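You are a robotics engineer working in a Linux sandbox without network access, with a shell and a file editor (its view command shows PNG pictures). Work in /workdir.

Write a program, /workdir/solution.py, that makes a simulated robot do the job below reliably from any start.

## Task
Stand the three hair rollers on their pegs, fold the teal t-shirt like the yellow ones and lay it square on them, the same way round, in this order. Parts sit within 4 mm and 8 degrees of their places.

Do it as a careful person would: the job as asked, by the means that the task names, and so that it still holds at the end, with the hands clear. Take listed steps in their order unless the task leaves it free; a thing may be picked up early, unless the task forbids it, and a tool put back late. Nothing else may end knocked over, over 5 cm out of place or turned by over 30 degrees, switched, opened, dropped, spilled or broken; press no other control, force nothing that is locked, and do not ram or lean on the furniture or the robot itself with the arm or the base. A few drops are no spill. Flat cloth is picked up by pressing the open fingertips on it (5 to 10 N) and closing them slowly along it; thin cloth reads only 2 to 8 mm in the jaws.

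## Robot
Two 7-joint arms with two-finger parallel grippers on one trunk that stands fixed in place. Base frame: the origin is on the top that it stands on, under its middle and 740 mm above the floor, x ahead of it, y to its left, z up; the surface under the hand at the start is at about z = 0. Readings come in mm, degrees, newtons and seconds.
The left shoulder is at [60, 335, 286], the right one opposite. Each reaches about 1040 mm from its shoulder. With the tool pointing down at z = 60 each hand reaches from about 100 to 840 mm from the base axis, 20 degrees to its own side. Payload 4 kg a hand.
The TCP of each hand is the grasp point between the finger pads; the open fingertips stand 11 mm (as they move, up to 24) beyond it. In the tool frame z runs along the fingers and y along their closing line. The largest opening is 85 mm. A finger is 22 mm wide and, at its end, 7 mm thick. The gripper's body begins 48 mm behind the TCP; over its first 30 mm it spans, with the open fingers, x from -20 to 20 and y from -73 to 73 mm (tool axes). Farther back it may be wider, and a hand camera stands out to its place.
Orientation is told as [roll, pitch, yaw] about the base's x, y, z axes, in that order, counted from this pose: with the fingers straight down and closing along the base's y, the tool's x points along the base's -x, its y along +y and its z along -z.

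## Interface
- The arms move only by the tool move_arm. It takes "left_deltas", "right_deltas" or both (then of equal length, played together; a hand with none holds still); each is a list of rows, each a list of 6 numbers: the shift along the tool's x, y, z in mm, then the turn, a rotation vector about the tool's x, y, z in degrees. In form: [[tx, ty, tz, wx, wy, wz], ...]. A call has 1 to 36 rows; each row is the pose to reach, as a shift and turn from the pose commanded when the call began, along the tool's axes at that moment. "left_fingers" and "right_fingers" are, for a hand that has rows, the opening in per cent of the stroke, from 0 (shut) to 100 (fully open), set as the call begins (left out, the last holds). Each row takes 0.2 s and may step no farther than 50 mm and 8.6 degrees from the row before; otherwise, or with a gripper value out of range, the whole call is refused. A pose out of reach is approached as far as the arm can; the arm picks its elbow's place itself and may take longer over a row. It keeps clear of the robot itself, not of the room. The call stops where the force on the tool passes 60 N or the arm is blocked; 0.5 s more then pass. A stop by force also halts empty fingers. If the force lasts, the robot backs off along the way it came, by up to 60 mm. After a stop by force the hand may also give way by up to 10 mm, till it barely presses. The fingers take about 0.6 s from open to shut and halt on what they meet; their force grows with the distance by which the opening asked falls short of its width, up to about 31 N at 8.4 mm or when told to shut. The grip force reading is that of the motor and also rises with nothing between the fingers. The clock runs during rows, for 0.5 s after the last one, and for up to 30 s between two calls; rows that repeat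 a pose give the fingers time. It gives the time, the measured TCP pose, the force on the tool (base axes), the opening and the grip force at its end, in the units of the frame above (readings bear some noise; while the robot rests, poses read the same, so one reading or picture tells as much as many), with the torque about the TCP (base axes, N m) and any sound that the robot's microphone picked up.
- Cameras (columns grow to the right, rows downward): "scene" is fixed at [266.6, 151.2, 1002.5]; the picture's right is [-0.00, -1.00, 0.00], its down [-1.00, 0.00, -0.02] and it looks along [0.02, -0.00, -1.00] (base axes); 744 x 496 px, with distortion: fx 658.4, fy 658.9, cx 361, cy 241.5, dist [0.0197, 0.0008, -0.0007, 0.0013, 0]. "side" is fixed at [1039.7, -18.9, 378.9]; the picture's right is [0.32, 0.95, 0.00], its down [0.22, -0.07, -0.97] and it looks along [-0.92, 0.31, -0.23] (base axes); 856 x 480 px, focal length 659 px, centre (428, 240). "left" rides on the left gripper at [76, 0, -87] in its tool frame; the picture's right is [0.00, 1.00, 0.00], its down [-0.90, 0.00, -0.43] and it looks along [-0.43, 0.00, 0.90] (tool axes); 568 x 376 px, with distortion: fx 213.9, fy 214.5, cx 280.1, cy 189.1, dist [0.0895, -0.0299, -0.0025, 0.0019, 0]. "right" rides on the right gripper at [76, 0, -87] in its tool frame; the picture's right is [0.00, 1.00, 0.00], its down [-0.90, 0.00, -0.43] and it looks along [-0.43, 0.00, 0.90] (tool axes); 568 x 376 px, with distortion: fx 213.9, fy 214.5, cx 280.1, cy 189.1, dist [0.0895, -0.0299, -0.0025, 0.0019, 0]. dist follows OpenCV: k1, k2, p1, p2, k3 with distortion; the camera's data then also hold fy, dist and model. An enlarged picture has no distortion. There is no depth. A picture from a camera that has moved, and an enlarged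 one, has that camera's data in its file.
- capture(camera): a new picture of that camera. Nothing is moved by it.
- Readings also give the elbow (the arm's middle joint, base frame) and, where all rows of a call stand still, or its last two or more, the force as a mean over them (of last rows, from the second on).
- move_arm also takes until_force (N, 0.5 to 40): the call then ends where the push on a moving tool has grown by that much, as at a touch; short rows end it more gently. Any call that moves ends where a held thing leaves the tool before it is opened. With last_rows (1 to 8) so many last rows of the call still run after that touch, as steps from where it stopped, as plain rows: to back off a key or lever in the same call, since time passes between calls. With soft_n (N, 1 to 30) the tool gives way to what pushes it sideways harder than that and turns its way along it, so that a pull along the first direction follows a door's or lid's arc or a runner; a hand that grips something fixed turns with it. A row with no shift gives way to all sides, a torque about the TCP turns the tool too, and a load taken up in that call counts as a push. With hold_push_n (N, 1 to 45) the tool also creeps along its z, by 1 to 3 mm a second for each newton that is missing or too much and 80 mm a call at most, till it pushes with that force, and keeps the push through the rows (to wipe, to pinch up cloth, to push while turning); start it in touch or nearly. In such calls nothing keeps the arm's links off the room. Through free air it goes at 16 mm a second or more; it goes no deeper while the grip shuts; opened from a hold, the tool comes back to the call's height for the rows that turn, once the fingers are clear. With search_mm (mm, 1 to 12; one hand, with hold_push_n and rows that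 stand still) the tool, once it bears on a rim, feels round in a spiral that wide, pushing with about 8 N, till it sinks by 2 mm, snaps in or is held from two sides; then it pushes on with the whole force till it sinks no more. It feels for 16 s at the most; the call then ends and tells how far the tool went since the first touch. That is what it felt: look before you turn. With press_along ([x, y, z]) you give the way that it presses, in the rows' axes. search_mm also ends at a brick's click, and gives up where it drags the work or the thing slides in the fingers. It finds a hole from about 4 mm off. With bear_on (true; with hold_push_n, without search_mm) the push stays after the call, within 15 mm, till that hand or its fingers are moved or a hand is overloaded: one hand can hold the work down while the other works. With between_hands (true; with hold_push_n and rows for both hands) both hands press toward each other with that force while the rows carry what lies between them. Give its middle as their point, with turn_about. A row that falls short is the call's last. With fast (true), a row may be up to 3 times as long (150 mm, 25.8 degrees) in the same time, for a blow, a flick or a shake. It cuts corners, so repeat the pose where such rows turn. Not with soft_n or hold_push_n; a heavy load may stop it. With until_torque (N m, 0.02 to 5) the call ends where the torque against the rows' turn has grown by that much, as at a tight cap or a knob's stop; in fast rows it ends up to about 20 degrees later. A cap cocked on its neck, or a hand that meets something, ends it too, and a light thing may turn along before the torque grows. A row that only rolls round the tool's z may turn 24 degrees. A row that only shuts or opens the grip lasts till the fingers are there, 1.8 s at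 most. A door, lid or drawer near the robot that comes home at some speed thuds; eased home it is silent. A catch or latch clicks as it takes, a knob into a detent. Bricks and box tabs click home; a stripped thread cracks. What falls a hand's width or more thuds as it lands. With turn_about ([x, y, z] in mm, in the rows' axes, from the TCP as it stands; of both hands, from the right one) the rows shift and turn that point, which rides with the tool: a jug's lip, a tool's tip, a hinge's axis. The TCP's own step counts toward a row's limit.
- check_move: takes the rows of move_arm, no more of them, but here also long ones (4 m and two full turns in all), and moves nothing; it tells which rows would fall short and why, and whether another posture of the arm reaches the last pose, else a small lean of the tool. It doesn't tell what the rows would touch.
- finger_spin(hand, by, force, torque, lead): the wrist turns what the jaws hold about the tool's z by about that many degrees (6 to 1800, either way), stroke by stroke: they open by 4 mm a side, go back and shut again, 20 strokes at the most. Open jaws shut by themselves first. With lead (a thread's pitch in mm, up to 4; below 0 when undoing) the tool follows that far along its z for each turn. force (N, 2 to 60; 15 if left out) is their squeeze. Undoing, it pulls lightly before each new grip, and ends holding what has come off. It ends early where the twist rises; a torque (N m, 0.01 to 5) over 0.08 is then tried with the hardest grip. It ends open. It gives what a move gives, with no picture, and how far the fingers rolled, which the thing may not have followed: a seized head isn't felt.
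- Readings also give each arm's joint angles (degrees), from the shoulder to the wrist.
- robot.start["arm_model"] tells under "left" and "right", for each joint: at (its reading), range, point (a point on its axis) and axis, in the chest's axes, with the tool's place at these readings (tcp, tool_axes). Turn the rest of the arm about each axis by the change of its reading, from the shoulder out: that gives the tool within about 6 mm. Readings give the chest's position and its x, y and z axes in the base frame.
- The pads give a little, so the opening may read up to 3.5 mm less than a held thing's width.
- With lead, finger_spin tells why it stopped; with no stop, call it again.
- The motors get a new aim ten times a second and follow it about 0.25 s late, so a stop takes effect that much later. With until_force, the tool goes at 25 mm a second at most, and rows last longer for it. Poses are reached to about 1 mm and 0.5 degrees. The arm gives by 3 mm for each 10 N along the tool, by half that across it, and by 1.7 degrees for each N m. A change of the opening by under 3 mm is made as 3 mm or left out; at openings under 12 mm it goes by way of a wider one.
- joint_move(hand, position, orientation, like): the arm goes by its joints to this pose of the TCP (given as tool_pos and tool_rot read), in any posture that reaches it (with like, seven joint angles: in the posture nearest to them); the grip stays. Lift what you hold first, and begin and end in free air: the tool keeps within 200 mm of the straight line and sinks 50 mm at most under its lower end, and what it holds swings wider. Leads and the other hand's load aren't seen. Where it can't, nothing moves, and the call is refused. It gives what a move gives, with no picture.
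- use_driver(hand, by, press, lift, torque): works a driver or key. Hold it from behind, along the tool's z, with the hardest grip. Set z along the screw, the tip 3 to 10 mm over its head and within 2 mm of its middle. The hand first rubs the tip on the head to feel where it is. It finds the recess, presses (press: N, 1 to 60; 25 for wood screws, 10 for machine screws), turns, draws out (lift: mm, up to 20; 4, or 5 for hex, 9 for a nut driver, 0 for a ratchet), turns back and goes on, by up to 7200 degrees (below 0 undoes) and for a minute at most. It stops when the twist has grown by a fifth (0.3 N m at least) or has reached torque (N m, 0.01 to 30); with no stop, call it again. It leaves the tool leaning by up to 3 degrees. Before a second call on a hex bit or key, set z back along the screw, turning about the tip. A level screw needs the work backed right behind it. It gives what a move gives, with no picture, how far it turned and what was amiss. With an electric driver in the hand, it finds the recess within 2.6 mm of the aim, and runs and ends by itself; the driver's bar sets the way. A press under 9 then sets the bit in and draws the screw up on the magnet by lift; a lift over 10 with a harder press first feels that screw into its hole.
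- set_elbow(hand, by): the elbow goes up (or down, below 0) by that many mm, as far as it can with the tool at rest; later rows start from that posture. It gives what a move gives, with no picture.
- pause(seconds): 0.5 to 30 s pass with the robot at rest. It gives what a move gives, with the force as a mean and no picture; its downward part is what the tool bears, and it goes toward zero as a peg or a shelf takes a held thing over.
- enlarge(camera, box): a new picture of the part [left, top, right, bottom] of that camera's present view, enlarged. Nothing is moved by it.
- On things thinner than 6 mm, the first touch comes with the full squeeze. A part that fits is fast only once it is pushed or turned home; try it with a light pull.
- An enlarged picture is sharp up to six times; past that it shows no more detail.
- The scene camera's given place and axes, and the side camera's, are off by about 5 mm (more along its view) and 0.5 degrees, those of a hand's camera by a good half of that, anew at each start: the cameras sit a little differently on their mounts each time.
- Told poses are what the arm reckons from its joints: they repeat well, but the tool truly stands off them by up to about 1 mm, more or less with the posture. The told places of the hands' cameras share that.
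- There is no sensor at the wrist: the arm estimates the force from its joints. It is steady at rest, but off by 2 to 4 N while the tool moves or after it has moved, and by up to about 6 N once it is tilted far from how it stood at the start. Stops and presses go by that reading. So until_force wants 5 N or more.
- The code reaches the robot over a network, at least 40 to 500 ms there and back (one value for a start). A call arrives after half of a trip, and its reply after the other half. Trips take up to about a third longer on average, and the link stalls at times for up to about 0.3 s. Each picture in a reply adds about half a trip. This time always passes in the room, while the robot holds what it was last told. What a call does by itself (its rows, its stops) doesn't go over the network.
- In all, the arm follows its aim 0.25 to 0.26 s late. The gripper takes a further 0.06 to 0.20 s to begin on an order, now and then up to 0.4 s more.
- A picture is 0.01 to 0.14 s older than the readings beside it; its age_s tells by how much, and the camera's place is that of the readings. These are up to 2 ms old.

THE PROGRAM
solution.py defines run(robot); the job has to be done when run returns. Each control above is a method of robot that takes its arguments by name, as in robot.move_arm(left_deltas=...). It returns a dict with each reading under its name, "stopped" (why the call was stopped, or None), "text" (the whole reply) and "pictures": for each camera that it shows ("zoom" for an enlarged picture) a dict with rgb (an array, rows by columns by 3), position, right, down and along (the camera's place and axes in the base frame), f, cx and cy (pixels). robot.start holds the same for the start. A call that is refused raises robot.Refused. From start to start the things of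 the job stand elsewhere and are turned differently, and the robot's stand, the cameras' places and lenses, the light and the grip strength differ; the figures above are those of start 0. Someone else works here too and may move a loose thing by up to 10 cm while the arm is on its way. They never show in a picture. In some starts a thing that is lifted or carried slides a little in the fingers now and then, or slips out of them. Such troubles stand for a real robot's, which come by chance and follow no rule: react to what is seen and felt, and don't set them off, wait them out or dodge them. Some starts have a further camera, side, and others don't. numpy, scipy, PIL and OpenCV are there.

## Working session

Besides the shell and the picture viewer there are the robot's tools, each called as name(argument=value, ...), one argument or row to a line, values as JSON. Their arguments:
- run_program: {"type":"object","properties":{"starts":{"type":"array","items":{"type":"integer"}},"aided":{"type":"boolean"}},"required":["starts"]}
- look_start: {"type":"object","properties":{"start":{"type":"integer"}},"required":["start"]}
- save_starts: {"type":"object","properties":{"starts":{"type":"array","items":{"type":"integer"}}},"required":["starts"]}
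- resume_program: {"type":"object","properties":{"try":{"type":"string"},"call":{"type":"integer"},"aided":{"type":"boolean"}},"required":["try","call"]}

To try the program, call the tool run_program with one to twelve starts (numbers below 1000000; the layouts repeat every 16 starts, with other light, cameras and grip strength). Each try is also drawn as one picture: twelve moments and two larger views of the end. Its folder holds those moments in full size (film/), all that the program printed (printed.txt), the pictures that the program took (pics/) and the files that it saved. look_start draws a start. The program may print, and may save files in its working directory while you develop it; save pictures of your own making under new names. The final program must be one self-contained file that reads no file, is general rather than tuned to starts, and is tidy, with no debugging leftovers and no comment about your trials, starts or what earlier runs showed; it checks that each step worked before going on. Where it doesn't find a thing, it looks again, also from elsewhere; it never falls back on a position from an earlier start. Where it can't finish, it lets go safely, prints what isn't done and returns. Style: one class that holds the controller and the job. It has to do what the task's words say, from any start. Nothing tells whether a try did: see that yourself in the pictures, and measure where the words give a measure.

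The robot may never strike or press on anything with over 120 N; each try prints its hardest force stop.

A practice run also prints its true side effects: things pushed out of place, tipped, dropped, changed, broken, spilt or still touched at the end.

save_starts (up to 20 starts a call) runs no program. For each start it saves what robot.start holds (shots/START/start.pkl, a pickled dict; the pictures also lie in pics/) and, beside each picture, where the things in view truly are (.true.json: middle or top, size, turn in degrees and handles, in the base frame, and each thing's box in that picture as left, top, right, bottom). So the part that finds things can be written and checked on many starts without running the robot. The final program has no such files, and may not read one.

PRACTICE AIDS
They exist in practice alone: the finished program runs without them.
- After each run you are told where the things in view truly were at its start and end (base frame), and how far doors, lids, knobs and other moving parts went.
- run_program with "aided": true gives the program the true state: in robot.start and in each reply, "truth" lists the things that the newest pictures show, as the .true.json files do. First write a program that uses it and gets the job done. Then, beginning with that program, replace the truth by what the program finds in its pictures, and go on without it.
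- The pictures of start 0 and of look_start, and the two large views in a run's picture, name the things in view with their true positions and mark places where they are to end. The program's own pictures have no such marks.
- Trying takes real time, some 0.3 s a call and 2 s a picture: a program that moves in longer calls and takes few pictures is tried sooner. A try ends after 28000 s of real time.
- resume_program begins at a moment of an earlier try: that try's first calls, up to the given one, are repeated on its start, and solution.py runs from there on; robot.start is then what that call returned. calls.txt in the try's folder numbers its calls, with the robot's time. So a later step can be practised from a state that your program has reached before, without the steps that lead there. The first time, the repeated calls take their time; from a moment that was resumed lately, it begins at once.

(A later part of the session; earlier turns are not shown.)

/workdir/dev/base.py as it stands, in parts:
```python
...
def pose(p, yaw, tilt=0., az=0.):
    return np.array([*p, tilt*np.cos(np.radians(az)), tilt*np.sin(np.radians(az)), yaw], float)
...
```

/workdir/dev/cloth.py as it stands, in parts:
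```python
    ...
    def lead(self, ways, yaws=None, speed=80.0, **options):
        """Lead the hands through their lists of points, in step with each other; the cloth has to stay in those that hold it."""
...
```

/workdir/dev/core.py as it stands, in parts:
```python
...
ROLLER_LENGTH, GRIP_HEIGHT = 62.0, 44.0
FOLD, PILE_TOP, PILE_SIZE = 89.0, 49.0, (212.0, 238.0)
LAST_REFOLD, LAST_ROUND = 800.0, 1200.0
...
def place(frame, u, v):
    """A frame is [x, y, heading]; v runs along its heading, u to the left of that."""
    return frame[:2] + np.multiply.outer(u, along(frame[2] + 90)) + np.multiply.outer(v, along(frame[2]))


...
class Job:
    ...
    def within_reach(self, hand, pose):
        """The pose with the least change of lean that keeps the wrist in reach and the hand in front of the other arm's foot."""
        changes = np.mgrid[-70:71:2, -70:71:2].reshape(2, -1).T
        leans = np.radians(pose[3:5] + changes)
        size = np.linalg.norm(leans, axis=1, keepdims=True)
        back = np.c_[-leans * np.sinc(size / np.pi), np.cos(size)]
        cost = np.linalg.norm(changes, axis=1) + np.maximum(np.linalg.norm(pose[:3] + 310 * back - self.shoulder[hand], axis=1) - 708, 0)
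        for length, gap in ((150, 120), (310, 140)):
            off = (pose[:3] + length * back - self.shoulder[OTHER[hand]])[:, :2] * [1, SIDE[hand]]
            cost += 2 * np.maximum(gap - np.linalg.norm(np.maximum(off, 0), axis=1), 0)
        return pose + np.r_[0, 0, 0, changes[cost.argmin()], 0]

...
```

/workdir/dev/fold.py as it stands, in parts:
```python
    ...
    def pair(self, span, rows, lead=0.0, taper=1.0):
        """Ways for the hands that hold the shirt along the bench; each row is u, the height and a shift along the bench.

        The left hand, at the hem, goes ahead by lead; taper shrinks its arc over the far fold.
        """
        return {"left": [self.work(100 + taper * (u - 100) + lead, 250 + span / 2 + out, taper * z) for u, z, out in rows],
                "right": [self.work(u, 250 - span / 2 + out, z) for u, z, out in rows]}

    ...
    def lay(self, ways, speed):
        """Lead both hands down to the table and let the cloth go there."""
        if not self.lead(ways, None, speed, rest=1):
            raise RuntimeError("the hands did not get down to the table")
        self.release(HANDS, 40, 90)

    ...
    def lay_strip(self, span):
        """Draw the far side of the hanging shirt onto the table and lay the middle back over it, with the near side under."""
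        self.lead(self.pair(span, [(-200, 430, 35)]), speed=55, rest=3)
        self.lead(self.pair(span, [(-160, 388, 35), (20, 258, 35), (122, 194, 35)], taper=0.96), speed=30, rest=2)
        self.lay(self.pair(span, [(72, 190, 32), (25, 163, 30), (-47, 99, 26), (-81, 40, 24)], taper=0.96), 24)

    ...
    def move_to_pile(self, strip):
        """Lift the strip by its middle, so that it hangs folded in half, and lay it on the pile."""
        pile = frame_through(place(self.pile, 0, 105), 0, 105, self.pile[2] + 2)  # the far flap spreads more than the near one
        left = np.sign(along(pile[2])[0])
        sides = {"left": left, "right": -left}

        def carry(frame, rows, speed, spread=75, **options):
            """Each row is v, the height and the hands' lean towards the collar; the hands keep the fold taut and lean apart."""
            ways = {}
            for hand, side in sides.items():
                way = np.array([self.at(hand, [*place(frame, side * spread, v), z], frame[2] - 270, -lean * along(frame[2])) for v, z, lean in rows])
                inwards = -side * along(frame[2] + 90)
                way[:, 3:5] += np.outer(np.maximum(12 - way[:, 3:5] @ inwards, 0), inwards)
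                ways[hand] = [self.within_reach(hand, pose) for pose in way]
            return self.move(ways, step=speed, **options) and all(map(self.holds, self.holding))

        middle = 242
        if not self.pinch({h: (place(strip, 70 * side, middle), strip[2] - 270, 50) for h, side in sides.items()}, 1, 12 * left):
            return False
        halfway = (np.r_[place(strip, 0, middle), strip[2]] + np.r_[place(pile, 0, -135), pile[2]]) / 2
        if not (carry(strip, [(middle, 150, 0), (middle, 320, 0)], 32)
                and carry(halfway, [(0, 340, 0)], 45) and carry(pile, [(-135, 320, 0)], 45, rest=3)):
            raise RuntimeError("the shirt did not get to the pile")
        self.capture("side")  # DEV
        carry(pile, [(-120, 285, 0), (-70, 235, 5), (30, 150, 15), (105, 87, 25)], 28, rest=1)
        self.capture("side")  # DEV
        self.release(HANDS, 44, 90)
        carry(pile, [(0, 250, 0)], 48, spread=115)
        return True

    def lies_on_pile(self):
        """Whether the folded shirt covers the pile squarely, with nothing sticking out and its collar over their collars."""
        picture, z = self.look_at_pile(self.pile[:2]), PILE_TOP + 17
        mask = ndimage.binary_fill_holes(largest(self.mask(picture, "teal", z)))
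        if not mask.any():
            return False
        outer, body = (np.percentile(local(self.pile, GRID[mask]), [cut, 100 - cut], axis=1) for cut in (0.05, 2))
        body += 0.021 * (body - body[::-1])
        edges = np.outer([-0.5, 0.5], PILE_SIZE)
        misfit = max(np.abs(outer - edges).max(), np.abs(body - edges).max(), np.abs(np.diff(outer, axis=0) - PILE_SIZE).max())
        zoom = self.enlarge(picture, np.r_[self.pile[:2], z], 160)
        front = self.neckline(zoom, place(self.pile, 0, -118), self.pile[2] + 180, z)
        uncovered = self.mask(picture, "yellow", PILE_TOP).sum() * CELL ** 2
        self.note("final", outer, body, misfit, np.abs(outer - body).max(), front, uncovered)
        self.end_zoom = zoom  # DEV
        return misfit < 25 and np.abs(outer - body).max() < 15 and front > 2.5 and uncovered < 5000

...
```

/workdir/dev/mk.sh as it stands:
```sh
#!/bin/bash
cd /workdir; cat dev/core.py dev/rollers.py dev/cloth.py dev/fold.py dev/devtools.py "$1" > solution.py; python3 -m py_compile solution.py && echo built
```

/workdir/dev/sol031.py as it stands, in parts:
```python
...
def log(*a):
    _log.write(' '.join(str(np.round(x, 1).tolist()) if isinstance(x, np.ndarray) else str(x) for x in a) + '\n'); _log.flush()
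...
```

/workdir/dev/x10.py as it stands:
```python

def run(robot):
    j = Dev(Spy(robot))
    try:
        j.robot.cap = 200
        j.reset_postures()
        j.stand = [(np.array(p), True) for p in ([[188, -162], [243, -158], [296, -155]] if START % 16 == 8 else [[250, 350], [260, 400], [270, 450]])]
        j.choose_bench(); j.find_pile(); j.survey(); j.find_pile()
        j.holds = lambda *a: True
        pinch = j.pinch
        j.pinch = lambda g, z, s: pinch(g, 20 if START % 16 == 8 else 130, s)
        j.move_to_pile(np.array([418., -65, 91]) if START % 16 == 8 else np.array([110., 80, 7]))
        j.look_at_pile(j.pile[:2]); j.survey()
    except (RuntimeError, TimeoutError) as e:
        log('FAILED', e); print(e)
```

```bash
cd /workdir && mkdir -p dev/old040 && cp dev/{core,rollers,cloth,fold}.py dev/old040/ && python3 - <<'EOF'
def sub(p,a,b):
    s=open(p).read(); assert s.count(a)==1,(p,a,s.count(a)); open(p,'w').write(s.replace(a,b))
sub('dev/core.py','FOLD, PILE_TOP, PILE_SIZE = 89.0,','FOLD, PILE_TOP, PILE_SIZE = 94.0,')
sub('dev/fold.py','''[(-200, 430, 35)]), speed=55, rest=3)
        self.lead(self.pair(span, [(-160, 388, 35), (20, 258, 35), (122, 194, 35)], taper=0.96), speed=30, rest=2)
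        self.lay(self.pair(span, [(72, 190, 32), (25, 163, 30), (-47, 99, 26), (-81, 40, 24)], taper=0.96), 24)''',
'''[(-200, 435, 35)]), speed=55, rest=3)
        self.lead(self.pair(span, [(-160, 395, 35), (20, 267, 35), (123, 204, 35)], taper=0.96), speed=30, rest=2)
        self.lay(self.pair(span, [(70, 200, 32), (21, 172, 30), (-55, 104, 26), (-91, 40, 24)], taper=0.96), 24)''')
sub('dev/fold.py','def carry(frame, rows, speed, spread=75, **options):','def carry(frame, rows, speed, spread=FOLD - 6, **options):')
sub('dev/fold.py','''"""Each row is v, the height and the hands' lean towards the collar; the hands keep the fold taut and lean apart."""''',
'''"""Each row is v, the height and the hands' lean towards the collar.

            The hands keep the fold taut and lean apart, which keeps the side flaps from spreading.
            """''')
sub('dev/fold.py','np.maximum(12 - way[:, 3:5] @ inwards, 0)','np.maximum(38 - way[:, 3:5] @ inwards, 0)')
sub('dev/fold.py','place(strip, 70 * side, middle)','place(strip, (FOLD - 19) * side, middle)')
sub('dev/fold.py','48, spread=115)','48, spread=125)')
sub('dev/fold.py','front > 2.5 and uncovered','front > 2 and uncovered')
EOF
dev/mk.sh dev/x10.py
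```

```text
built
```

run_program(
  starts=[8,24,0,1,5,10,13,14,15,7],
)

```text
start 8: the program ran to its end; ended at 41 s after 17 calls; force stops 0; side effects: none; picture: runs/041_start8/film.png
truly, at the start (base frame, mm): roller stand middle [241.0, -157.0, 39.0], turned -86.0 degrees; hair roller middle [115.0, -130.0, 39.0], turned -86.0 degrees; hair roller middle [87.0, -203.0, 39.0], turned -86.0 degrees; hair roller middle [40.0, -148.0, 39.0], turned -86.0 degrees; teal t-shirt middle [174.0, 143.0, 36.0], its own corners (two of the hem, then the upper outer ends) [[247.0, 139.0, 3.0], [162.0, 122.0, 20.0], [158.0, 244.0, 1.0], [228.0, 66.0, 1.0]], the middle of its top edge [81.0, 191.0, 3.0], 17% lying open; roller board middle [169.0, -162.0, 4.0], turned -86.0 degrees
truly, at the end (base frame, mm): roller stand middle [241.0, -157.0, 39.0], turned -86.0 degrees; hair roller middle [115.0, -130.0, 39.0], turned -86.0 degrees; hair roller middle [87.0, -203.0, 39.0], turned -86.0 degrees; hair roller middle [40.0, -148.0, 39.0], turned -86.0 degrees; teal t-shirt middle [174.0, 143.0, 36.0], its own corners (two of the hem, then the upper outer ends) [[247.0, 139.0, 3.0], [162.0, 122.0, 20.0], [158.0, 244.0, 1.0], [228.0, 66.0, 1.0]], the middle of its top edge [81.0, 191.0, 3.0], 17% lying open; folded yellow t-shirt middle [187.0, 540.0, 39.0], turned -73.0 degrees
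the shirt did not get to the pile

start 24: the program ran to its end; ended at 32 s after 18 calls; force stops 0; side effects: none; picture: runs/041_start24/film.png
truly, at the start (base frame, mm): roller stand middle [241.0, -157.0, 39.0], turned -86.0 degrees; hair roller middle [115.0, -130.0, 39.0], turned -86.0 degrees; hair roller middle [87.0, -203.0, 39.0], turned -86.0 degrees; hair roller middle [40.0, -148.0, 39.0], turned -86.0 degrees; teal t-shirt middle [174.0, 143.0, 36.0], its own corners (two of the hem, then the upper outer ends) [[247.0, 139.0, 3.0], [162.0, 122.0, 20.0], [158.0, 244.0, 1.0], [228.0, 66.0, 1.0]], the middle of its top edge [81.0, 191.0, 3.0], 17% lying open; roller board middle [169.0, -162.0, 4.0], turned -86.0 degrees
truly, at the end (base frame, mm): roller stand middle [241.0, -157.0, 39.0], turned -86.0 degrees; hair roller middle [115.0, -130.0, 39.0], turned -86.0 degrees; hair roller middle [87.0, -203.0, 39.0], turned -86.0 degrees; hair roller middle [40.0, -148.0, 39.0], turned -86.0 degrees; teal t-shirt middle [174.0, 143.0, 36.0], its own corners (two of the hem, then the upper outer ends) [[247.0, 139.0, 3.0], [162.0, 122.0, 20.0], [158.0, 244.0, 1.0], [228.0, 66.0, 1.0]], the middle of its top edge [81.0, 191.0, 3.0], 17% lying open; folded yellow t-shirt middle [187.0, 540.0, 39.0], turned -73.0 degrees
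the shirt did not get to the pile

start 0: the program ran to its end; ended at 56 s after 30 calls; force stops 0; side effects: none; picture: runs/041_start0/film.png
truly, at the start (base frame, mm): roller stand middle [284.0, 369.0, 39.0], turned 103.0 degrees; hair roller middle [413.0, 363.0, 39.0], turned 103.0 degrees; hair roller middle [429.0, 440.0, 39.0], turned 103.0 degrees; hair roller middle [484.0, 393.0, 39.0], turned 103.0 degrees; teal t-shirt middle [335.0, 81.0, 35.0], its own corners (two of the hem, then the upper outer ends) [[360.0, 21.0, 1.0], [313.0, 72.0, 1.0], [347.0, 187.0, 2.0], [375.0, 105.0, 1.0]], the middle of its top edge [356.0, 96.0, 78.0], 17% lying open; roller board middle [354.0, 386.0, 4.0], turned 103.0 degrees; folded yellow t-shirt middle [375.0, -175.0, 39.0], turned 73.0 degrees; folded yellow t-shirt middle [365.0, -175.0, 18.0], turned 70.0 degrees; linen board middle [369.0, -176.0, 4.0], turned 72.0 degrees
truly, at the end (base frame, mm): roller stand middle [284.0, 369.0, 39.0], turned 103.0 degrees; hair roller middle [413.0, 363.0, 39.0], turned 103.0 degrees; hair roller middle [429.0, 440.0, 39.0], turned 103.0 degrees; hair roller middle [484.0, 393.0, 39.0], turned 103.0 degrees; teal t-shirt middle [335.0, 81.0, 35.0], its own corners (two of the hem, then the upper outer ends) [[360.0, 21.0, 1.0], [313.0, 72.0, 1.0], [347.0, 187.0, 2.0], [375.0, 105.0, 1.0]], the middle of its top edge [356.0, 96.0, 78.0], 17% lying open; folded yellow t-shirt middle [375.0, -175.0, 39.0], turned 73.0 degrees; folded yellow t-shirt middle [365.0, -175.0, 18.0], turned 70.0 degrees; linen board middle [369.0, -176.0, 4.0], turned 72.0 degrees; roller board middle [354.0, 386.0, 4.0], turned 103.0 degrees

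start 1: the program ran to its end; ended at 61 s after 32 calls; force stops 0; side effects: none; picture: runs/041_start1/film.png
truly, at the start (base frame, mm): roller stand middle [256.0, 392.0, 39.0], turned 95.0 degrees; hair roller middle [383.0, 367.0, 39.0], turned 95.0 degrees; hair roller middle [410.0, 441.0, 39.0], turned 95.0 degrees; hair roller middle [458.0, 387.0, 39.0], turned 95.0 degrees; teal t-shirt middle [318.0, 93.0, 36.0], its own corners (two of the hem, then the upper outer ends) [[391.0, 89.0, 3.0], [306.0, 72.0, 20.0], [303.0, 194.0, 1.0], [372.0, 16.0, 1.0]], the middle of its top edge [225.0, 141.0, 3.0], 16% lying open; roller board middle [328.0, 398.0, 4.0], turned 95.0 degrees; folded yellow t-shirt middle [334.0, -246.0, 39.0], turned 99.0 degrees; folded yellow t-shirt middle [322.0, -259.0, 18.0], turned 97.0 degrees
truly, at the end (base frame, mm): roller stand middle [256.0, 392.0, 39.0], turned 95.0 degrees; hair roller middle [383.0, 367.0, 39.0], turned 95.0 degrees; hair roller middle [410.0, 441.0, 39.0], turned 95.0 degrees; hair roller middle [458.0, 387.0, 39.0], turned 95.0 degrees; teal t-shirt middle [318.0, 93.0, 36.0], its own corners (two of the hem, then the upper outer ends) [[391.0, 89.0, 3.0], [306.0, 72.0, 20.0], [303.0, 194.0, 1.0], [372.0, 16.0, 1.0]], the middle of its top edge [225.0, 141.0, 3.0], 16% lying open; folded yellow t-shirt middle [334.0, -246.0, 39.0], turned 99.0 degrees; folded yellow t-shirt middle [322.0, -259.0, 18.0], turned 97.0 degrees; linen board middle [329.0, -250.0, 4.0], turned 98.0 degrees; roller board middle [328.0, 398.0, 4.0], turned 95.0 degrees

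start 5: the program ran to its end; ended at 56 s after 30 calls; force stops 0; side effects: none; picture: runs/041_start5/film.png
truly, at the start (base frame, mm): roller stand middle [241.0, 437.0, 39.0], turned 80.0 degrees; hair roller middle [357.0, 382.0, 39.0], turned 80.0 degrees; hair roller middle [402.0, 446.0, 39.0], turned 80.0 degrees; hair roller middle [434.0, 382.0, 39.0], turned 80.0 degrees; teal t-shirt middle [309.0, 119.0, 35.0], its own corners (two of the hem, then the upper outer ends) [[284.0, 179.0, 1.0], [331.0, 128.0, 1.0], [297.0, 13.0, 2.0], [269.0, 94.0, 1.0]], the middle of its top edge [288.0, 104.0, 78.0], 17% lying open; folded yellow t-shirt middle [323.0, -187.0, 39.0], turned 82.0 degrees; roller board middle [312.0, 425.0, 4.0], turned 80.0 degrees; folded yellow t-shirt middle [314.0, -183.0, 18.0], turned 80.0 degrees; linen board middle [318.0, -189.0, 4.0], turned 81.0 degrees
truly, at the end (base frame, mm): roller stand middle [241.0, 437.0, 39.0], turned 80.0 degrees; hair roller middle [357.0, 382.0, 39.0], turned 80.0 degrees; teal t-shirt middle [309.0, 119.0, 35.0], its own corners (two of the hem, then the upper outer ends) [[284.0, 179.0, 1.0], [331.0, 128.0, 1.0], [297.0, 13.0, 2.0], [269.0, 94.0, 1.0]], the middle of its top edge [288.0, 104.0, 78.0], 17% lying open; folded yellow t-shirt middle [323.0, -187.0, 39.0], turned 82.0 degrees; folded yellow t-shirt middle [314.0, -183.0, 18.0], turned 80.0 degrees; linen board middle [318.0, -189.0, 4.0], turned 81.0 degrees

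start 10: the program ran to its end; ended at 46 s after 31 calls; force stops 0; side effects: none; picture: runs/041_start10/film.png
truly, at the start (base frame, mm): roller stand middle [295.0, 416.0, 39.0], turned 97.0 degrees; hair roller middle [422.0, 395.0, 39.0], turned 97.0 degrees; hair roller middle [447.0, 469.0, 39.0], turned 97.0 degrees; hair roller middle [496.0, 417.0, 39.0], turned 97.0 degrees; teal t-shirt middle [335.0, 81.0, 35.0], its own corners (two of the hem, then the upper outer ends) [[360.0, 21.0, 1.0], [313.0, 72.0, 1.0], [347.0, 187.0, 2.0], [375.0, 105.0, 1.0]], the middle of its top edge [356.0, 96.0, 78.0], 17% lying open; roller board middle [367.0, 424.0, 4.0], turned 97.0 degrees; folded yellow t-shirt middle [379.0, -227.0, 39.0], turned 81.0 degrees; folded yellow t-shirt middle [369.0, -222.0, 18.0], turned 78.0 degrees; linen board middle [373.0, -228.0, 4.0], turned 80.0 degrees
truly, at the end (base frame, mm): roller stand middle [295.0, 416.0, 39.0], turned 97.0 degrees; hair roller middle [422.0, 395.0, 39.0], turned 97.0 degrees; hair roller middle [447.0, 469.0, 39.0], turned 97.0 degrees; hair roller middle [496.0, 417.0, 39.0], turned 97.0 degrees; teal t-shirt middle [335.0, 81.0, 35.0], its own corners (two of the hem, then the upper outer ends) [[360.0, 21.0, 1.0], [313.0, 72.0, 1.0], [347.0, 187.0, 2.0], [375.0, 105.0, 1.0]], the middle of its top edge [356.0, 96.0, 78.0], 17% lying open; folded yellow t-shirt middle [379.0, -227.0, 39.0], turned 81.0 degrees; folded yellow t-shirt middle [369.0, -222.0, 18.0], turned 78.0 degrees; linen board middle [373.0, -228.0, 4.0], turned 80.0 degrees

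start 13: the program ran to its end; ended at 60 s after 30 calls; force stops 0; side effects: none; picture: runs/041_start13/film.png
truly, at the start (base frame, mm): roller stand middle [292.0, 404.0, 39.0], turned 101.0 degrees; hair roller middle [420.0, 393.0, 39.0], turned 101.0 degrees; hair roller middle [439.0, 469.0, 39.0], turned 101.0 degrees; hair roller middle [493.0, 421.0, 39.0], turned 101.0 degrees; teal t-shirt middle [326.0, 107.0, 36.0], its own corners (two of the hem, then the upper outer ends) [[253.0, 111.0, 3.0], [338.0, 128.0, 20.0], [342.0, 6.0, 1.0], [272.0, 184.0, 1.0]], the middle of its top edge [419.0, 59.0, 3.0], 17% lying open; roller board middle [363.0, 418.0, 4.0], turned 101.0 degrees; folded yellow t-shirt middle [329.0, -271.0, 39.0], turned 118.0 degrees; folded yellow t-shirt middle [322.0, -279.0, 18.0], turned 116.0 degrees; linen board middle [325.0, -276.0, 4.0], turned 117.0 degrees
truly, at the end (base frame, mm): roller stand middle [292.0, 404.0, 39.0], turned 101.0 degrees; hair roller middle [420.0, 393.0, 39.0], turned 101.0 degrees; hair roller middle [439.0, 469.0, 39.0], turned 101.0 degrees; hair roller middle [493.0, 421.0, 39.0], turned 101.0 degrees; teal t-shirt middle [326.0, 107.0, 36.0], its own corners (two of the hem, then the upper outer ends) [[253.0, 111.0, 3.0], [338.0, 128.0, 20.0], [342.0, 6.0, 1.0], [272.0, 184.0, 1.0]], the middle of its top edge [419.0, 59.0, 3.0], 17% lying open; folded yellow t-shirt middle [329.0, -271.0, 39.0], turned 118.0 degrees; folded yellow t-shirt middle [322.0, -279.0, 18.0], turned 116.0 degrees; linen board middle [325.0, -276.0, 4.0], turned 117.0 degrees

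start 14: the program ran to its end; ended at 63 s after 34 calls; force stops 0; side effects: none; picture: runs/041_start14/film.png
truly, at the start (base frame, mm): roller stand middle [236.0, 394.0, 39.0], turned 94.0 degrees; hair roller middle [362.0, 368.0, 39.0], turned 94.0 degrees; hair roller middle [390.0, 441.0, 39.0], turned 94.0 degrees; hair roller middle [437.0, 386.0, 39.0], turned 94.0 degrees; teal t-shirt middle [326.0, 107.0, 36.0], its own corners (two of the hem, then the upper outer ends) [[253.0, 111.0, 3.0], [338.0, 128.0, 20.0], [342.0, 6.0, 1.0], [272.0, 184.0, 1.0]], the middle of its top edge [419.0, 59.0, 3.0], 17% lying open; folded yellow t-shirt middle [330.0, -197.0, 39.0], turned 110.0 degrees; roller board middle [308.0, 399.0, 4.0], turned 94.0 degrees; folded yellow t-shirt middle [321.0, -209.0, 18.0], turned 107.0 degrees; linen board middle [325.0, -201.0, 4.0], turned 108.0 degrees
truly, at the end (base frame, mm): roller stand middle [236.0, 394.0, 39.0], turned 94.0 degrees; hair roller middle [362.0, 368.0, 39.0], turned 94.0 degrees; hair roller middle [390.0, 441.0, 39.0], turned 94.0 degrees; hair roller middle [437.0, 386.0, 39.0], turned 94.0 degrees; teal t-shirt middle [326.0, 107.0, 36.0], its own corners (two of the hem, then the upper outer ends) [[253.0, 111.0, 3.0], [338.0, 128.0, 20.0], [342.0, 6.0, 1.0], [272.0, 184.0, 1.0]], the middle of its top edge [419.0, 59.0, 3.0], 17% lying open; folded yellow t-shirt middle [330.0, -197.0, 39.0], turned 110.0 degrees; folded yellow t-shirt middle [321.0, -209.0, 18.0], turned 107.0 degrees; linen board middle [325.0, -201.0, 4.0], turned 108.0 degrees; roller board middle [308.0, 399.0, 4.0], turned 94.0 degrees

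start 15: the program ran to its end; ended at 70 s after 32 calls; force stops 0; side effects: none; picture: runs/041_start15/film.png
truly, at the start (base frame, mm): roller stand middle [282.0, 418.0, 39.0], turned 88.0 degrees; hair roller middle [405.0, 379.0, 39.0], turned 88.0 degrees; hair roller middle [441.0, 448.0, 39.0], turned 88.0 degrees; hair roller middle [481.0, 389.0, 39.0], turned 88.0 degrees; teal t-shirt middle [309.0, 119.0, 35.0], its own corners (two of the hem, then the upper outer ends) [[284.0, 179.0, 1.0], [331.0, 128.0, 1.0], [297.0, 13.0, 2.0], [269.0, 94.0, 1.0]], the middle of its top edge [288.0, 104.0, 78.0], 17% lying open; roller board middle [354.0, 416.0, 4.0], turned 88.0 degrees; folded yellow t-shirt middle [337.0, -268.0, 39.0], turned 118.0 degrees
truly, at the end (base frame, mm): roller stand middle [282.0, 418.0, 39.0], turned 88.0 degrees; hair roller middle [405.0, 379.0, 39.0], turned 88.0 degrees; hair roller middle [441.0, 448.0, 39.0], turned 88.0 degrees; hair roller middle [481.0, 389.0, 39.0], turned 88.0 degrees; teal t-shirt middle [309.0, 119.0, 35.0], its own corners (two of the hem, then the upper outer ends) [[284.0, 179.0, 1.0], [331.0, 128.0, 1.0], [297.0, 13.0, 2.0], [269.0, 94.0, 1.0]], the middle of its top edge [288.0, 104.0, 78.0], 17% lying open; folded yellow t-shirt middle [337.0, -268.0, 39.0], turned 118.0 degrees; folded yellow t-shirt middle [331.0, -277.0, 18.0], turned 116.0 degrees; linen board middle [334.0, -273.0, 4.0], turned 117.0 degrees

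start 7: the program ran to its end; ended at 70 s after 34 calls; force stops 0; side effects: none; picture: runs/041_start7/film.png
truly, at the start (base frame, mm): roller stand middle [276.0, 382.0, 39.0], turned 98.0 degrees; hair roller middle [404.0, 364.0, 39.0], turned 98.0 degrees; hair roller middle [427.0, 439.0, 39.0], turned 98.0 degrees; hair roller middle [477.0, 388.0, 39.0], turned 98.0 degrees; teal t-shirt middle [326.0, 107.0, 36.0], its own corners (two of the hem, then the upper outer ends) [[253.0, 111.0, 3.0], [338.0, 128.0, 20.0], [342.0, 6.0, 1.0], [272.0, 184.0, 1.0]], the middle of its top edge [419.0, 59.0, 3.0], 17% lying open; folded yellow t-shirt middle [377.0, -179.0, 39.0], turned 108.0 degrees; folded yellow t-shirt middle [367.0, -192.0, 18.0], turned 105.0 degrees; linen board middle [372.0, -183.0, 4.0], turned 106.0 degrees; roller board middle [348.0, 392.0, 4.0], turned 98.0 degrees
truly, at the end (base frame, mm): roller stand middle [276.0, 382.0, 39.0], turned 98.0 degrees; hair roller middle [404.0, 364.0, 39.0], turned 98.0 degrees; hair roller middle [427.0, 439.0, 39.0], turned 98.0 degrees; hair roller middle [477.0, 388.0, 39.0], turned 98.0 degrees; teal t-shirt middle [326.0, 107.0, 36.0], its own corners (two of the hem, then the upper outer ends) [[253.0, 111.0, 3.0], [338.0, 128.0, 20.0], [342.0, 6.0, 1.0], [272.0, 184.0, 1.0]], the middle of its top edge [419.0, 59.0, 3.0], 17% lying open; folded yellow t-shirt middle [377.0, -179.0, 39.0], turned 108.0 degrees; folded yellow t-shirt middle [367.0, -192.0, 18.0], turned 105.0 degrees; linen board middle [372.0, -183.0, 4.0], turned 106.0 degrees; roller board middle [348.0, 392.0, 4.0], turned 98.0 degrees
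```

```bash
cd /workdir && tail -8 runs/041_start8/log.txt | cut -c1-600; tail -5 runs/041_start24/log.txt | cut -c1-600; for s in 0 1 5 10 13 14 15 7; do echo == $s; grep -E 'L .* R ' runs/041_start$s/log.txt | tail -11 | head -8 | cut -c1-260; done
```

```text
#13 capture left
pile [192.3, 539.7, 195.0] 198.75 223.47
view 2 
#14 move n=7 t=34.0 dt=3.6 real=3 L 493,178,72 F0,-0,0 w50.4 E320,185 J30,45,23,90,-21,61,-1 R 338,176,70 F-0,1,0 w50.4 E224,-65 J59,48,-14,83,28,49,-86 
#15 move n=2 t=35.0 dt=1.0 real=1 L 494,178,46 F0,-1,0 w50.4 E333,181 J30,47,22,91,-22,58,0 R 338,176,44 F-2,-0,-0 w49.9 E226,-54 J60,50,-12,84,29,46,-87 
#16 move n=3 t=37.5 dt=2.5 real=1 L 493,178,50 F0,-1,-0 w0.0 E331,182 J30,47,22,91,-22,58,-0 R 338,175,48 F0,1,-2 w0.0 E226,-56 J60,50,-13,83,29,46,-87 
#17 move n=10 t=40.5 dt=3.0 real=3 L 504,178,246 F-0,-0,-0 w0.0 E403,301 J6,55,-22,44,3,118,-25 R 327,175,262 F-3,-1,-2 w0.0 E96,-110 J82,32,2,84,42,64,-99  left hand out of reach, approached as far as the arm can: row 8 (row 8: joint 6 at its end (1 is at the shoulder); short by 18.0 mm and 0.0 degrees)
FAILED the shirt did not get to the pile
#15 move n=7 t=26.4 dt=2.8 real=2 L 491,177,72 F1,2,0 w50.4 E321,182 J31,45,23,90,-21,62,-0 R 335,176,72 F0,-0,-0 w50.4 E277,-85 J50,52,-32,82,45,56,-97 
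#16 move n=2 t=27.4 dt=1.0 real=1 L 491,178,46 F-0,-0,0 w50.4 E333,180 J30,47,22,91,-22,58,1 R 336,176,45 F0,3,-0 w49.9 E280,-75 J50,54,-31,83,46,53,-99 
#17 move n=3 t=28.6 dt=1.2 real=1 L 491,178,50 F-0,0,-1 w0.0 E331,180 J30,47,22,91,-22,59,0 R 336,176,49 F0,-0,0 w0.0 E279,-77 J50,53,-31,83,46,53,-98 
#18 move n=10 t=32.1 dt=3.5 real=3 L 500,179,254 F1,0,-2 w0.0 E400,309 J5,54,-25,45,4,118,-26 R 325,175,264 F-1,1,1 w0.0 E154,-115 J68,34,-23,82,54,72,-106  left hand out of reach, approached as far as the arm can: row 8 (row 8: joint 6 at its end (1 is at the shoulder); short by 11.0 mm and 1.0 degrees)
FAILED the shirt did not get to the pile
== 0
#14 move n=3 t=20.6 dt=1.3 real=1 L 341,187,158 F3,-1,-1 w0.0 E197,445 J-37,26,-70,127,24,38,36 R 359,33,158 F-1,-1,2 w0.0 E111,-95 J80,34,54,105,-46,58,-88 
#15 move n=10 t=23.2 dt=2.6 real=4 L 340,198,320 F1,1,-2 w0.0 E118,605 J-75,43,-106,114,8,59,51 R 361,22,321 F0,0,2 w0.0 E114,-260 J57,12,36,106,-50,64,-82 
#16 move n=4 t=25.5 dt=2.3 real=2 L 307,75,340 F1,1,-1 w0.0 E170,534 J-58,34,-107,114,5,50,48 R 291,-101,340 F0,1,2 w0.0 E20,-401 J56,-12,39,121,-34,60,-97 
#17 move n=7 t=28.3 dt=2.8 real=2 L 275,-53,320 F0,1,-1 w0.0 E257,424 J-22,32,-88,107,6,44,47 R 223,-221,320 F-0,-0,1 w0.0 E-38,-447 J47,-22,54,129,-24,75,-94 
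#19 move n=15 t=32.5 dt=4.2 real=4 L 504,-123,87 F1,-0,-0 w0.0 E463,293 J6,75,-60,59,18,65,66 R 452,-290,87 F-0,0,2 w0.0 E300,-590 J130,-58,136,100,-3,59,-92 
#21 move n=4 t=35.8 dt=3.3 real=2 L 540,-76,156 F0,1,-0 w44.3 E454,317 J3,70,-62,52,16,77,67 R 471,-354,151 F-0,-0,2 w44.0 E271,-592 J126,-54,135,89,-3,74,-91 
#22 move n=4 t=38.1 dt=2.3 real=2 L 415,-57,249 F2,2,-1 w44.3 E355,405 J-12,47,-71,93,14,48,57 R 341,-296,250 F1,0,1 w44.0 E73,-454 J89,-18,112,124,-24,62,-72 
#23 move n=12 t=41.5 dt=3.4 real=3 L 450,489,400 F2,-1,0 w44.3 E160,366 J-17,14,8,72,-2,93,24 R 358,-172,380 F-0,0,2 w85.3 E165,-420 J135,-20,84,91,20,91,-51 
== 1
#16 move n=3 t=24.6 dt=1.8 real=1 L 341,186,158 F3,2,-0 w0.0 E178,411 J-31,21,-59,127,13,36,48 R 359,33,158 F0,-1,-0 w0.0 E123,-113 J76,32,46,104,-42,54,-92 
#17 move n=10 t=27.4 dt=2.8 real=2 L 340,197,320 F-1,2,0 w0.0 E90,558 J-79,34,-100,114,-4,60,66 R 361,22,320 F0,-1,-2 w0.0 E121,-274 J47,11,24,105,-48,62,-84 
#18 move n=5 t=29.2 dt=1.8 real=2 L 264,8,340 F1,3,-1 w0.0 E62,434 J-80,15,-127,120,-16,39,47 R 290,-167,340 F-1,2,-2 w0.0 E88,-322 J29,3,34,111,-35,90,-68 
#19 move n=8 t=31.6 dt=2.4 real=2 L 189,-182,320 F0,3,4 w0.0 E17,245 J-72,-12,-131,107,-44,36,48 R 219,-355,321 F1,1,-1 w0.0 E202,-320 J7,19,46,108,-12,109,-35 
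#21 move n=15 t=36.3 dt=4.7 real=4 L 424,-141,88 F1,3,2 w0.0 E289,72 J-134,-54,-150,89,-79,73,103 R 455,-314,87 F-1,2,-2 w0.0 E420,-317 J3,58,34,82,-41,97,-37 
#23 move n=4 t=39.8 dt=3.5 real=2 L 450,-80,151 F1,2,1 w44.8 E290,112 J-140,-48,-147,89,-72,80,101 R 500,-361,152 F-2,1,-2 w43.5 E420,-355 J-3,59,34,65,-40,110,-43 
#24 move n=4 t=42.1 dt=2.3 real=2 L 315,-123,250 F1,3,2 w44.8 E67,194 J-100,-18,-137,115,-66,38,88 R 359,-368,249 F-0,0,-2 w43.5 E238,-356 J-6,25,36,104,-32,92,-26 
#25 move n=10 t=46.8 dt=4.7 real=3 L 449,490,400 F-1,-1,1 w44.8 E256,250 J-161,-29,-101,71,-29,102,52 R 317,-241,380 F0,0,-0 w85.3 E23,-353 J25,-6,5,99,1,87,-20 
== 5
#15 move n=3 t=27.5 dt=1.4 real=2 L 341,187,158 F-2,1,-1 w0.0 E182,422 J-34,22,-62,127,16,37,45 R 361,31,158 F1,0,1 w0.0 E159,-160 J62,28,25,104,-29,48,-104 
#16 move n=10 t=30.3 dt=2.8 real=2 L 340,197,321 F-1,1,-2 w0.0 E98,575 J-78,37,-102,114,0,59,62 R 362,22,319 F1,-1,-2 w0.0 E133,-302 J25,11,-2,105,-42,58,-89 
#17 move n=4 t=32.0 dt=1.7 real=1 L 269,59,340 F-0,2,-1 w0.0 E100,493 J-71,24,-115,119,-10,47,54 R 268,-117,339 F1,-0,-0 w0.0 E13,-347 J13,-7,7,120,-40,74,-83 
#18 move n=7 t=34.3 dt=2.3 real=2 L 200,-79,321 F-0,1,-2 w0.0 E109,367 J-27,9,-86,116,-25,36,58 R 175,-254,320 F1,0,-2 w0.0 E33,-335 J-1,-4,28,126,-23,96,-64 
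#20 move n=15 t=38.4 dt=4.1 real=3 L 437,-112,87 F-0,1,-2 w0.0 E445,295 J6,68,-47,72,-2,58,67 R 414,-288,86 F1,-1,1 w0.0 E377,-363 J-5,49,23,102,-44,80,-45 
#22 move n=4 t=41.5 dt=3.1 real=2 L 480,-63,151 F-1,-0,-1 w44.4 E435,326 J2,64,-48,66,-3,70,68 R 441,-348,152 F0,-2,-1 w43.7 E359,-388 J-10,46,25,90,-39,93,-49 
#23 move n=4 t=44.0 dt=2.5 real=1 L 339,-61,251 F-3,1,-0 w44.4 E255,374 J-10,29,-61,111,-10,31,63 R 303,-309,249 F1,1,-0 w43.7 E164,-350 J-8,14,30,119,-32,84,-46 
#24 move n=12 t=47.5 dt=3.5 real=3 L 450,490,400 F-1,2,-2 w44.4 E175,341 J-2,15,29,73,-8,94,30 R 302,-182,380 F2,0,-1 w85.2 E32,-343 J15,-4,-15,97,-1,87,-30 
== 10
#16 move n=3 t=22.2 dt=2.0 real=1 L 341,186,158 F-0,-1,1 w0.0 E196,442 J-37,26,-69,127,23,38,37 R 360,32,158 F0,0,1 w0.0 E116,-102 J78,33,51,105,-45,56,-90 
#17 move n=10 t=24.8 dt=2.6 real=2 L 339,197,319 F-1,-0,1 w0.0 E116,602 J-76,42,-106,114,7,59,53 R 360,22,320 F-0,-1,2 w0.0 E114,-263 J55,11,34,106,-49,63,-83 
#18 move n=4 t=26.2 dt=1.4 real=2 L 299,39,340 F-1,0,0 w0.0 E154,497 J-56,28,-107,115,1,45,45 R 296,-137,340 F-0,-2,1 w0.0 E39,-360 J44,-6,41,118,-37,74,-82 
#19 move n=7 t=28.3 dt=2.1 real=2 L 260,-120,320 F-1,-0,0 w0.0 E232,358 J-6,25,-76,105,4,36,35 R 231,-294,320 F0,-1,1 w0.0 E160,-298 J22,14,64,116,-24,106,-49 
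#21 move n=15 t=32.0 dt=3.7 real=5 L 497,-158,87 F1,-0,1 w0.0 E455,283 J8,72,-57,65,16,54,58 R 469,-332,87 F-0,-2,-0 w0.0 E426,-321 J3,60,45,88,-54,99,-39 
#23 move n=4 t=34.0 dt=2.0 real=2 L 525,-106,157 F0,-0,1 w44.5 E443,324 J2,66,-60,63,14,63,59 R 496,-392,152 F0,-1,1 w44.0 E407,-382 J-8,56,39,74,-47,106,-47 
#24 move n=4 t=36.1 dt=2.1 real=2 L 399,-106,250 F0,-0,1 w44.5 E335,362 J-5,42,-65,96,12,38,47 R 360,-352,250 F-0,-2,1 w44.0 E196,-345 J-3,18,42,114,-39,85,-37 
#25 move n=12 t=39.5 dt=3.4 real=2 L 450,490,400 F-1,0,1 w44.5 E158,373 J-21,15,2,72,-1,93,23 R 360,-225,380 F1,-1,1 w84.8 E65,-334 J22,0,3,93,0,87,-19 
== 13
#14 move n=3 t=23.3 dt=1.4 real=1 L 341,186,158 F-2,0,-2 w0.0 E176,409 J-31,20,-58,127,12,36,49 R 360,33,159 F-1,-2,-2 w0.0 E131,-125 J73,30,42,104,-39,53,-94 
#15 move n=10 t=26.3 dt=3.0 real=2 L 340,196,319 F1,1,-3 w0.0 E91,555 J-79,33,-99,114,-4,60,67 R 360,22,320 F-0,-2,-2 w0.0 E122,-279 J43,11,20,105,-47,61,-85 
#16 move n=6 t=28.4 dt=2.1 real=2 L 255,-32,340 F2,0,-0 w0.0 E43,397 J-90,10,-144,120,-13,32,29 R 307,-198,340 F-0,-0,-2 w0.0 E140,-308 J20,11,30,103,-32,98,-58 
#17 move n=9 t=31.0 dt=2.6 real=2 L 172,-260,320 F0,0,-2 w0.0 E35,199 J-87,-18,-151,101,-48,31,29 R 253,-415,320 F-1,0,-2 w0.0 E203,-344 J-3,19,39,99,-10,107,-16 
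#19 move n=15 t=35.9 dt=4.9 real=4 L 384,-147,86 F1,-1,-2 w0.0 E228,63 J-125,-48,-149,109,-97,60,106 R 465,-302,86 F-2,-2,-1 w0.0 E429,-296 J6,61,28,71,-32,101,-35 
#21 move n=4 t=38.5 dt=2.6 real=1 L 390,-82,151 F1,-2,-1 w44.8 E213,115 J-129,-38,-143,114,-86,64,103 R 523,-334,152 F-1,-1,-2 w43.5 E438,-333 J0,64,28,50,-32,117,-40 
#22 move n=4 t=41.4 dt=2.9 real=2 L 274,-163,249 F1,-0,-1 w44.8 E-20,170 J-68,-24,-118,114,-61,26,52 R 391,-384,250 F-0,-1,-2 w43.5 E265,-385 J-13,30,22,92,-26,96,-20 
#23 move n=12 t=46.6 dt=5.2 real=3 L 450,490,401 F-0,0,-0 w44.8 E253,250 J-161,-29,-101,71,-29,101,52 R 310,-271,380 F0,-1,-2 w85.1 E5,-347 J12,-8,-1,100,-0,88,-13 
== 14
#18 move n=3 t=32.8 dt=1.2 real=1 L 340,186,158 F1,-1,1 w0.0 E159,372 J-20,15,-42,128,-0,35,62 R 360,32,158 F-1,-0,1 w0.0 E151,-152 J65,28,29,104,-31,48,-102 
#19 move n=10 t=35.4 dt=2.6 real=2 L 339,197,320 F2,-3,1 w0.0 E63,448 J-83,17,-86,114,-24,66,91 R 361,22,319 F0,2,-0 w0.0 E131,-295 J30,11,4,104,-43,59,-88 
#20 move n=5 t=37.4 dt=2.0 real=2 L 255,18,340 F1,-2,2 w0.0 E14,423 J-107,14,-151,124,-21,39,47 R 296,-153,340 F-0,2,1 w0.0 E95,-328 J13,5,13,109,-35,88,-68 
#21 move n=8 t=39.6 dt=2.2 real=2 L 171,-161,320 F2,-2,3 w0.0 E45,293 J-94,-5,-168,112,-4,25,-0 R 232,-327,320 F0,2,1 w0.0 E179,-340 J-2,16,21,106,-12,107,-44 
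#23 move n=15 t=44.0 dt=4.4 real=4 L 398,-79,86 F1,-4,2 w0.0 E279,103 J-137,-48,-151,108,-85,66,113 R 458,-246,87 F-0,2,1 w0.0 E411,-317 J3,56,15,78,-31,91,-48 
#25 move n=4 t=46.0 dt=2.0 real=1 L 412,-16,151 F2,-3,2 w44.4 E265,149 J-142,-40,-146,109,-74,73,110 R 511,-285,152 F-2,1,2 w44.0 E416,-343 J-1,58,15,60,-29,107,-52 
#26 move n=4 t=47.8 dt=1.8 real=1 L 286,-80,250 F1,-2,2 w44.4 E44,257 J-90,-9,-136,125,-60,23,74 R 372,-316,250 F-0,0,2 w44.0 E220,-360 J-9,22,19,103,-30,88,-32 
#27 move n=10 t=52.4 dt=4.6 real=3 L 450,490,399 F0,-1,1 w44.4 E257,249 J-161,-30,-100,71,-30,102,53 R 307,-194,380 F1,0,1 w84.8 E32,-344 J17,-4,-11,97,-1,87,-28 
== 15
#16 move n=3 t=29.8 dt=2.2 real=2 L 341,187,158 F0,-0,-0 w0.0 E174,405 J-30,20,-56,127,10,36,50 R 360,32,159 F-1,-2,-1 w0.0 E131,-126 J73,30,42,105,-39,52,-95 
#17 move n=10 t=32.9 dt=3.1 real=3 L 340,197,320 F-2,0,0 w0.0 E85,545 J-80,32,-98,114,-6,60,69 R 361,22,320 F0,-1,-1 w0.0 E123,-280 J42,11,19,105,-46,61,-85 
#18 move n=6 t=35.3 dt=2.4 real=2 L 262,-30,340 F-2,1,2 w0.0 E42,395 J-91,9,-144,120,-13,32,29 R 316,-197,340 F2,1,1 w0.0 E143,-309 J19,11,28,102,-32,98,-57 
#19 move n=9 t=38.1 dt=2.8 real=2 L 185,-259,319 F-0,-0,1 w0.0 E36,198 J-87,-18,-151,99,-41,30,22 R 270,-412,320 F1,0,1 w0.0 E209,-348 J-4,20,36,97,-11,108,-17 
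#21 move n=15 t=43.7 dt=5.6 real=4 L 395,-142,87 F-2,-1,-0 w0.0 E238,72 J-128,-48,-151,109,-97,58,106 R 480,-296,86 F0,-0,-0 w0.0 E433,-295 J6,63,28,67,-32,103,-36 
#23 move n=4 t=47.8 dt=4.1 real=2 L 400,-76,151 F-1,-1,1 w45.0 E221,122 J-132,-38,-145,113,-85,63,103 R 538,-327,152 F-0,0,-1 w44.3 E441,-358 J-3,65,16,43,-26,118,-47 
#24 move n=4 t=50.2 dt=2.4 real=2 L 285,-161,250 F-1,-0,0 w45.0 E-10,170 J-71,-24,-121,113,-59,25,51 R 405,-380,250 F3,1,-1 w44.3 E262,-404 J-19,31,12,89,-24,95,-25 
#25 move n=12 t=55.0 dt=4.8 real=3 L 450,490,400 F-1,-2,-1 w45.0 E263,246 J-161,-30,-99,71,-31,102,54 R 323,-267,380 F0,-2,-1 w85.2 E16,-338 J4,-6,-8,99,-1,87,-12 
== 7
#18 move n=3 t=36.2 dt=1.3 real=1 L 341,186,159 F0,-1,-0 w0.0 E159,373 J-20,15,-43,127,0,36,61 R 359,32,158 F-1,-0,2 w0.0 E130,-122 J73,31,43,104,-40,53,-94 
#19 move n=10 t=38.9 dt=2.7 real=3 L 340,197,321 F1,1,-1 w0.0 E64,458 J-83,18,-88,114,-22,65,89 R 361,22,320 F-1,1,1 w0.0 E122,-279 J44,11,21,105,-47,61,-85 
#20 move n=4 t=40.6 dt=1.7 real=2 L 282,30,341 F1,1,0 w0.0 E25,416 J-102,13,-139,121,-24,41,56 R 320,-142,340 F2,-0,1 w0.0 E98,-317 J28,5,29,109,-38,85,-67 
#21 move n=7 t=42.7 dt=2.1 real=2 L 224,-138,321 F-0,1,-1 w0.0 E43,297 J-90,-4,-154,113,-16,26,20 R 278,-305,321 F1,2,2 w0.0 E197,-309 J12,19,38,102,-20,107,-40 
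#23 move n=15 t=46.7 dt=4.0 real=4 L 452,-63,88 F0,2,-0 w0.0 E310,106 J-141,-52,-148,98,-80,73,109 R 507,-230,86 F1,0,2 w0.0 E432,-277 J9,63,28,66,-42,101,-48 
#25 move n=4 t=49.0 dt=2.3 real=1 L 470,-0,153 F-0,1,0 w44.7 E303,147 J-146,-46,-143,97,-72,81,107 R 558,-271,152 F1,1,0 w43.7 E442,-321 J2,65,28,46,-42,116,-55 
#26 move n=4 t=51.5 dt=2.5 real=2 L 342,-61,251 F2,2,1 w44.7 E66,230 J-103,-13,-135,121,-65,34,88 R 419,-298,250 F-1,-0,1 w44.1 E248,-346 J-3,26,24,98,-36,89,-34 
#27 move n=10 t=55.8 dt=4.3 real=3 L 450,490,400 F-0,-1,0 w44.7 E260,249 J-161,-30,-100,70,-30,102,53 R 359,-176,380 F0,0,-1 w85.3 E83,-325 J25,3,-3,90,0,87,-27 
```

```bash
cd /workdir && python3 - <<'EOF'
def sub(p,a,b):
    s=open(p).read(); assert s.count(a)==1,(p,a,s.count(a)); open(p,'w').write(s.replace(a,b))
sub('dev/core.py','''        """The pose with the least change of lean that keeps the wrist in reach and the hand in front of the other arm's foot."""''',
'''        """The pose with the least change of lean that the wrist can reach and bend to, clear of the other arm's foot."""''')
sub('dev/core.py','''        cost = np.linalg.norm(changes, axis=1) + np.maximum(np.linalg.norm(pose[:3] + 310 * back - self.shoulder[hand], axis=1) - 708, 0)
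''','''        wrist = pose[:3] + 310 * back - self.shoulder[hand]
        span, out = np.linalg.norm(wrist, axis=1), np.linalg.norm(wrist[:, :2], axis=1)
        slope = np.arctan2(wrist[:, 2], out) - np.arccos(np.clip((314 ** 2 + span ** 2 - 421 ** 2) / (2 * 314 * span), -1, 1))
        forearm = np.c_[wrist[:, :2] * (np.cos(slope) / out)[:, None], np.sin(slope)]
        bend = np.degrees(np.arccos(np.clip(-(forearm * back).sum(1), -1, 1)))
        cost = np.linalg.norm(changes, axis=1) + np.maximum(span - 708, 0) + 3 * np.maximum(bend - 110, 0)
''')
EOF
cat >> dev/x10.py <<'EOF'
_wr = Job.within_reach
def wr(self, hand, pose):
    r = _wr(self, hand, pose); log('WR', hand, pose[:5], r[3:5]); return r
Job.within_reach = wr
EOF
dev/mk.sh dev/x10.py
```

```text
built
```

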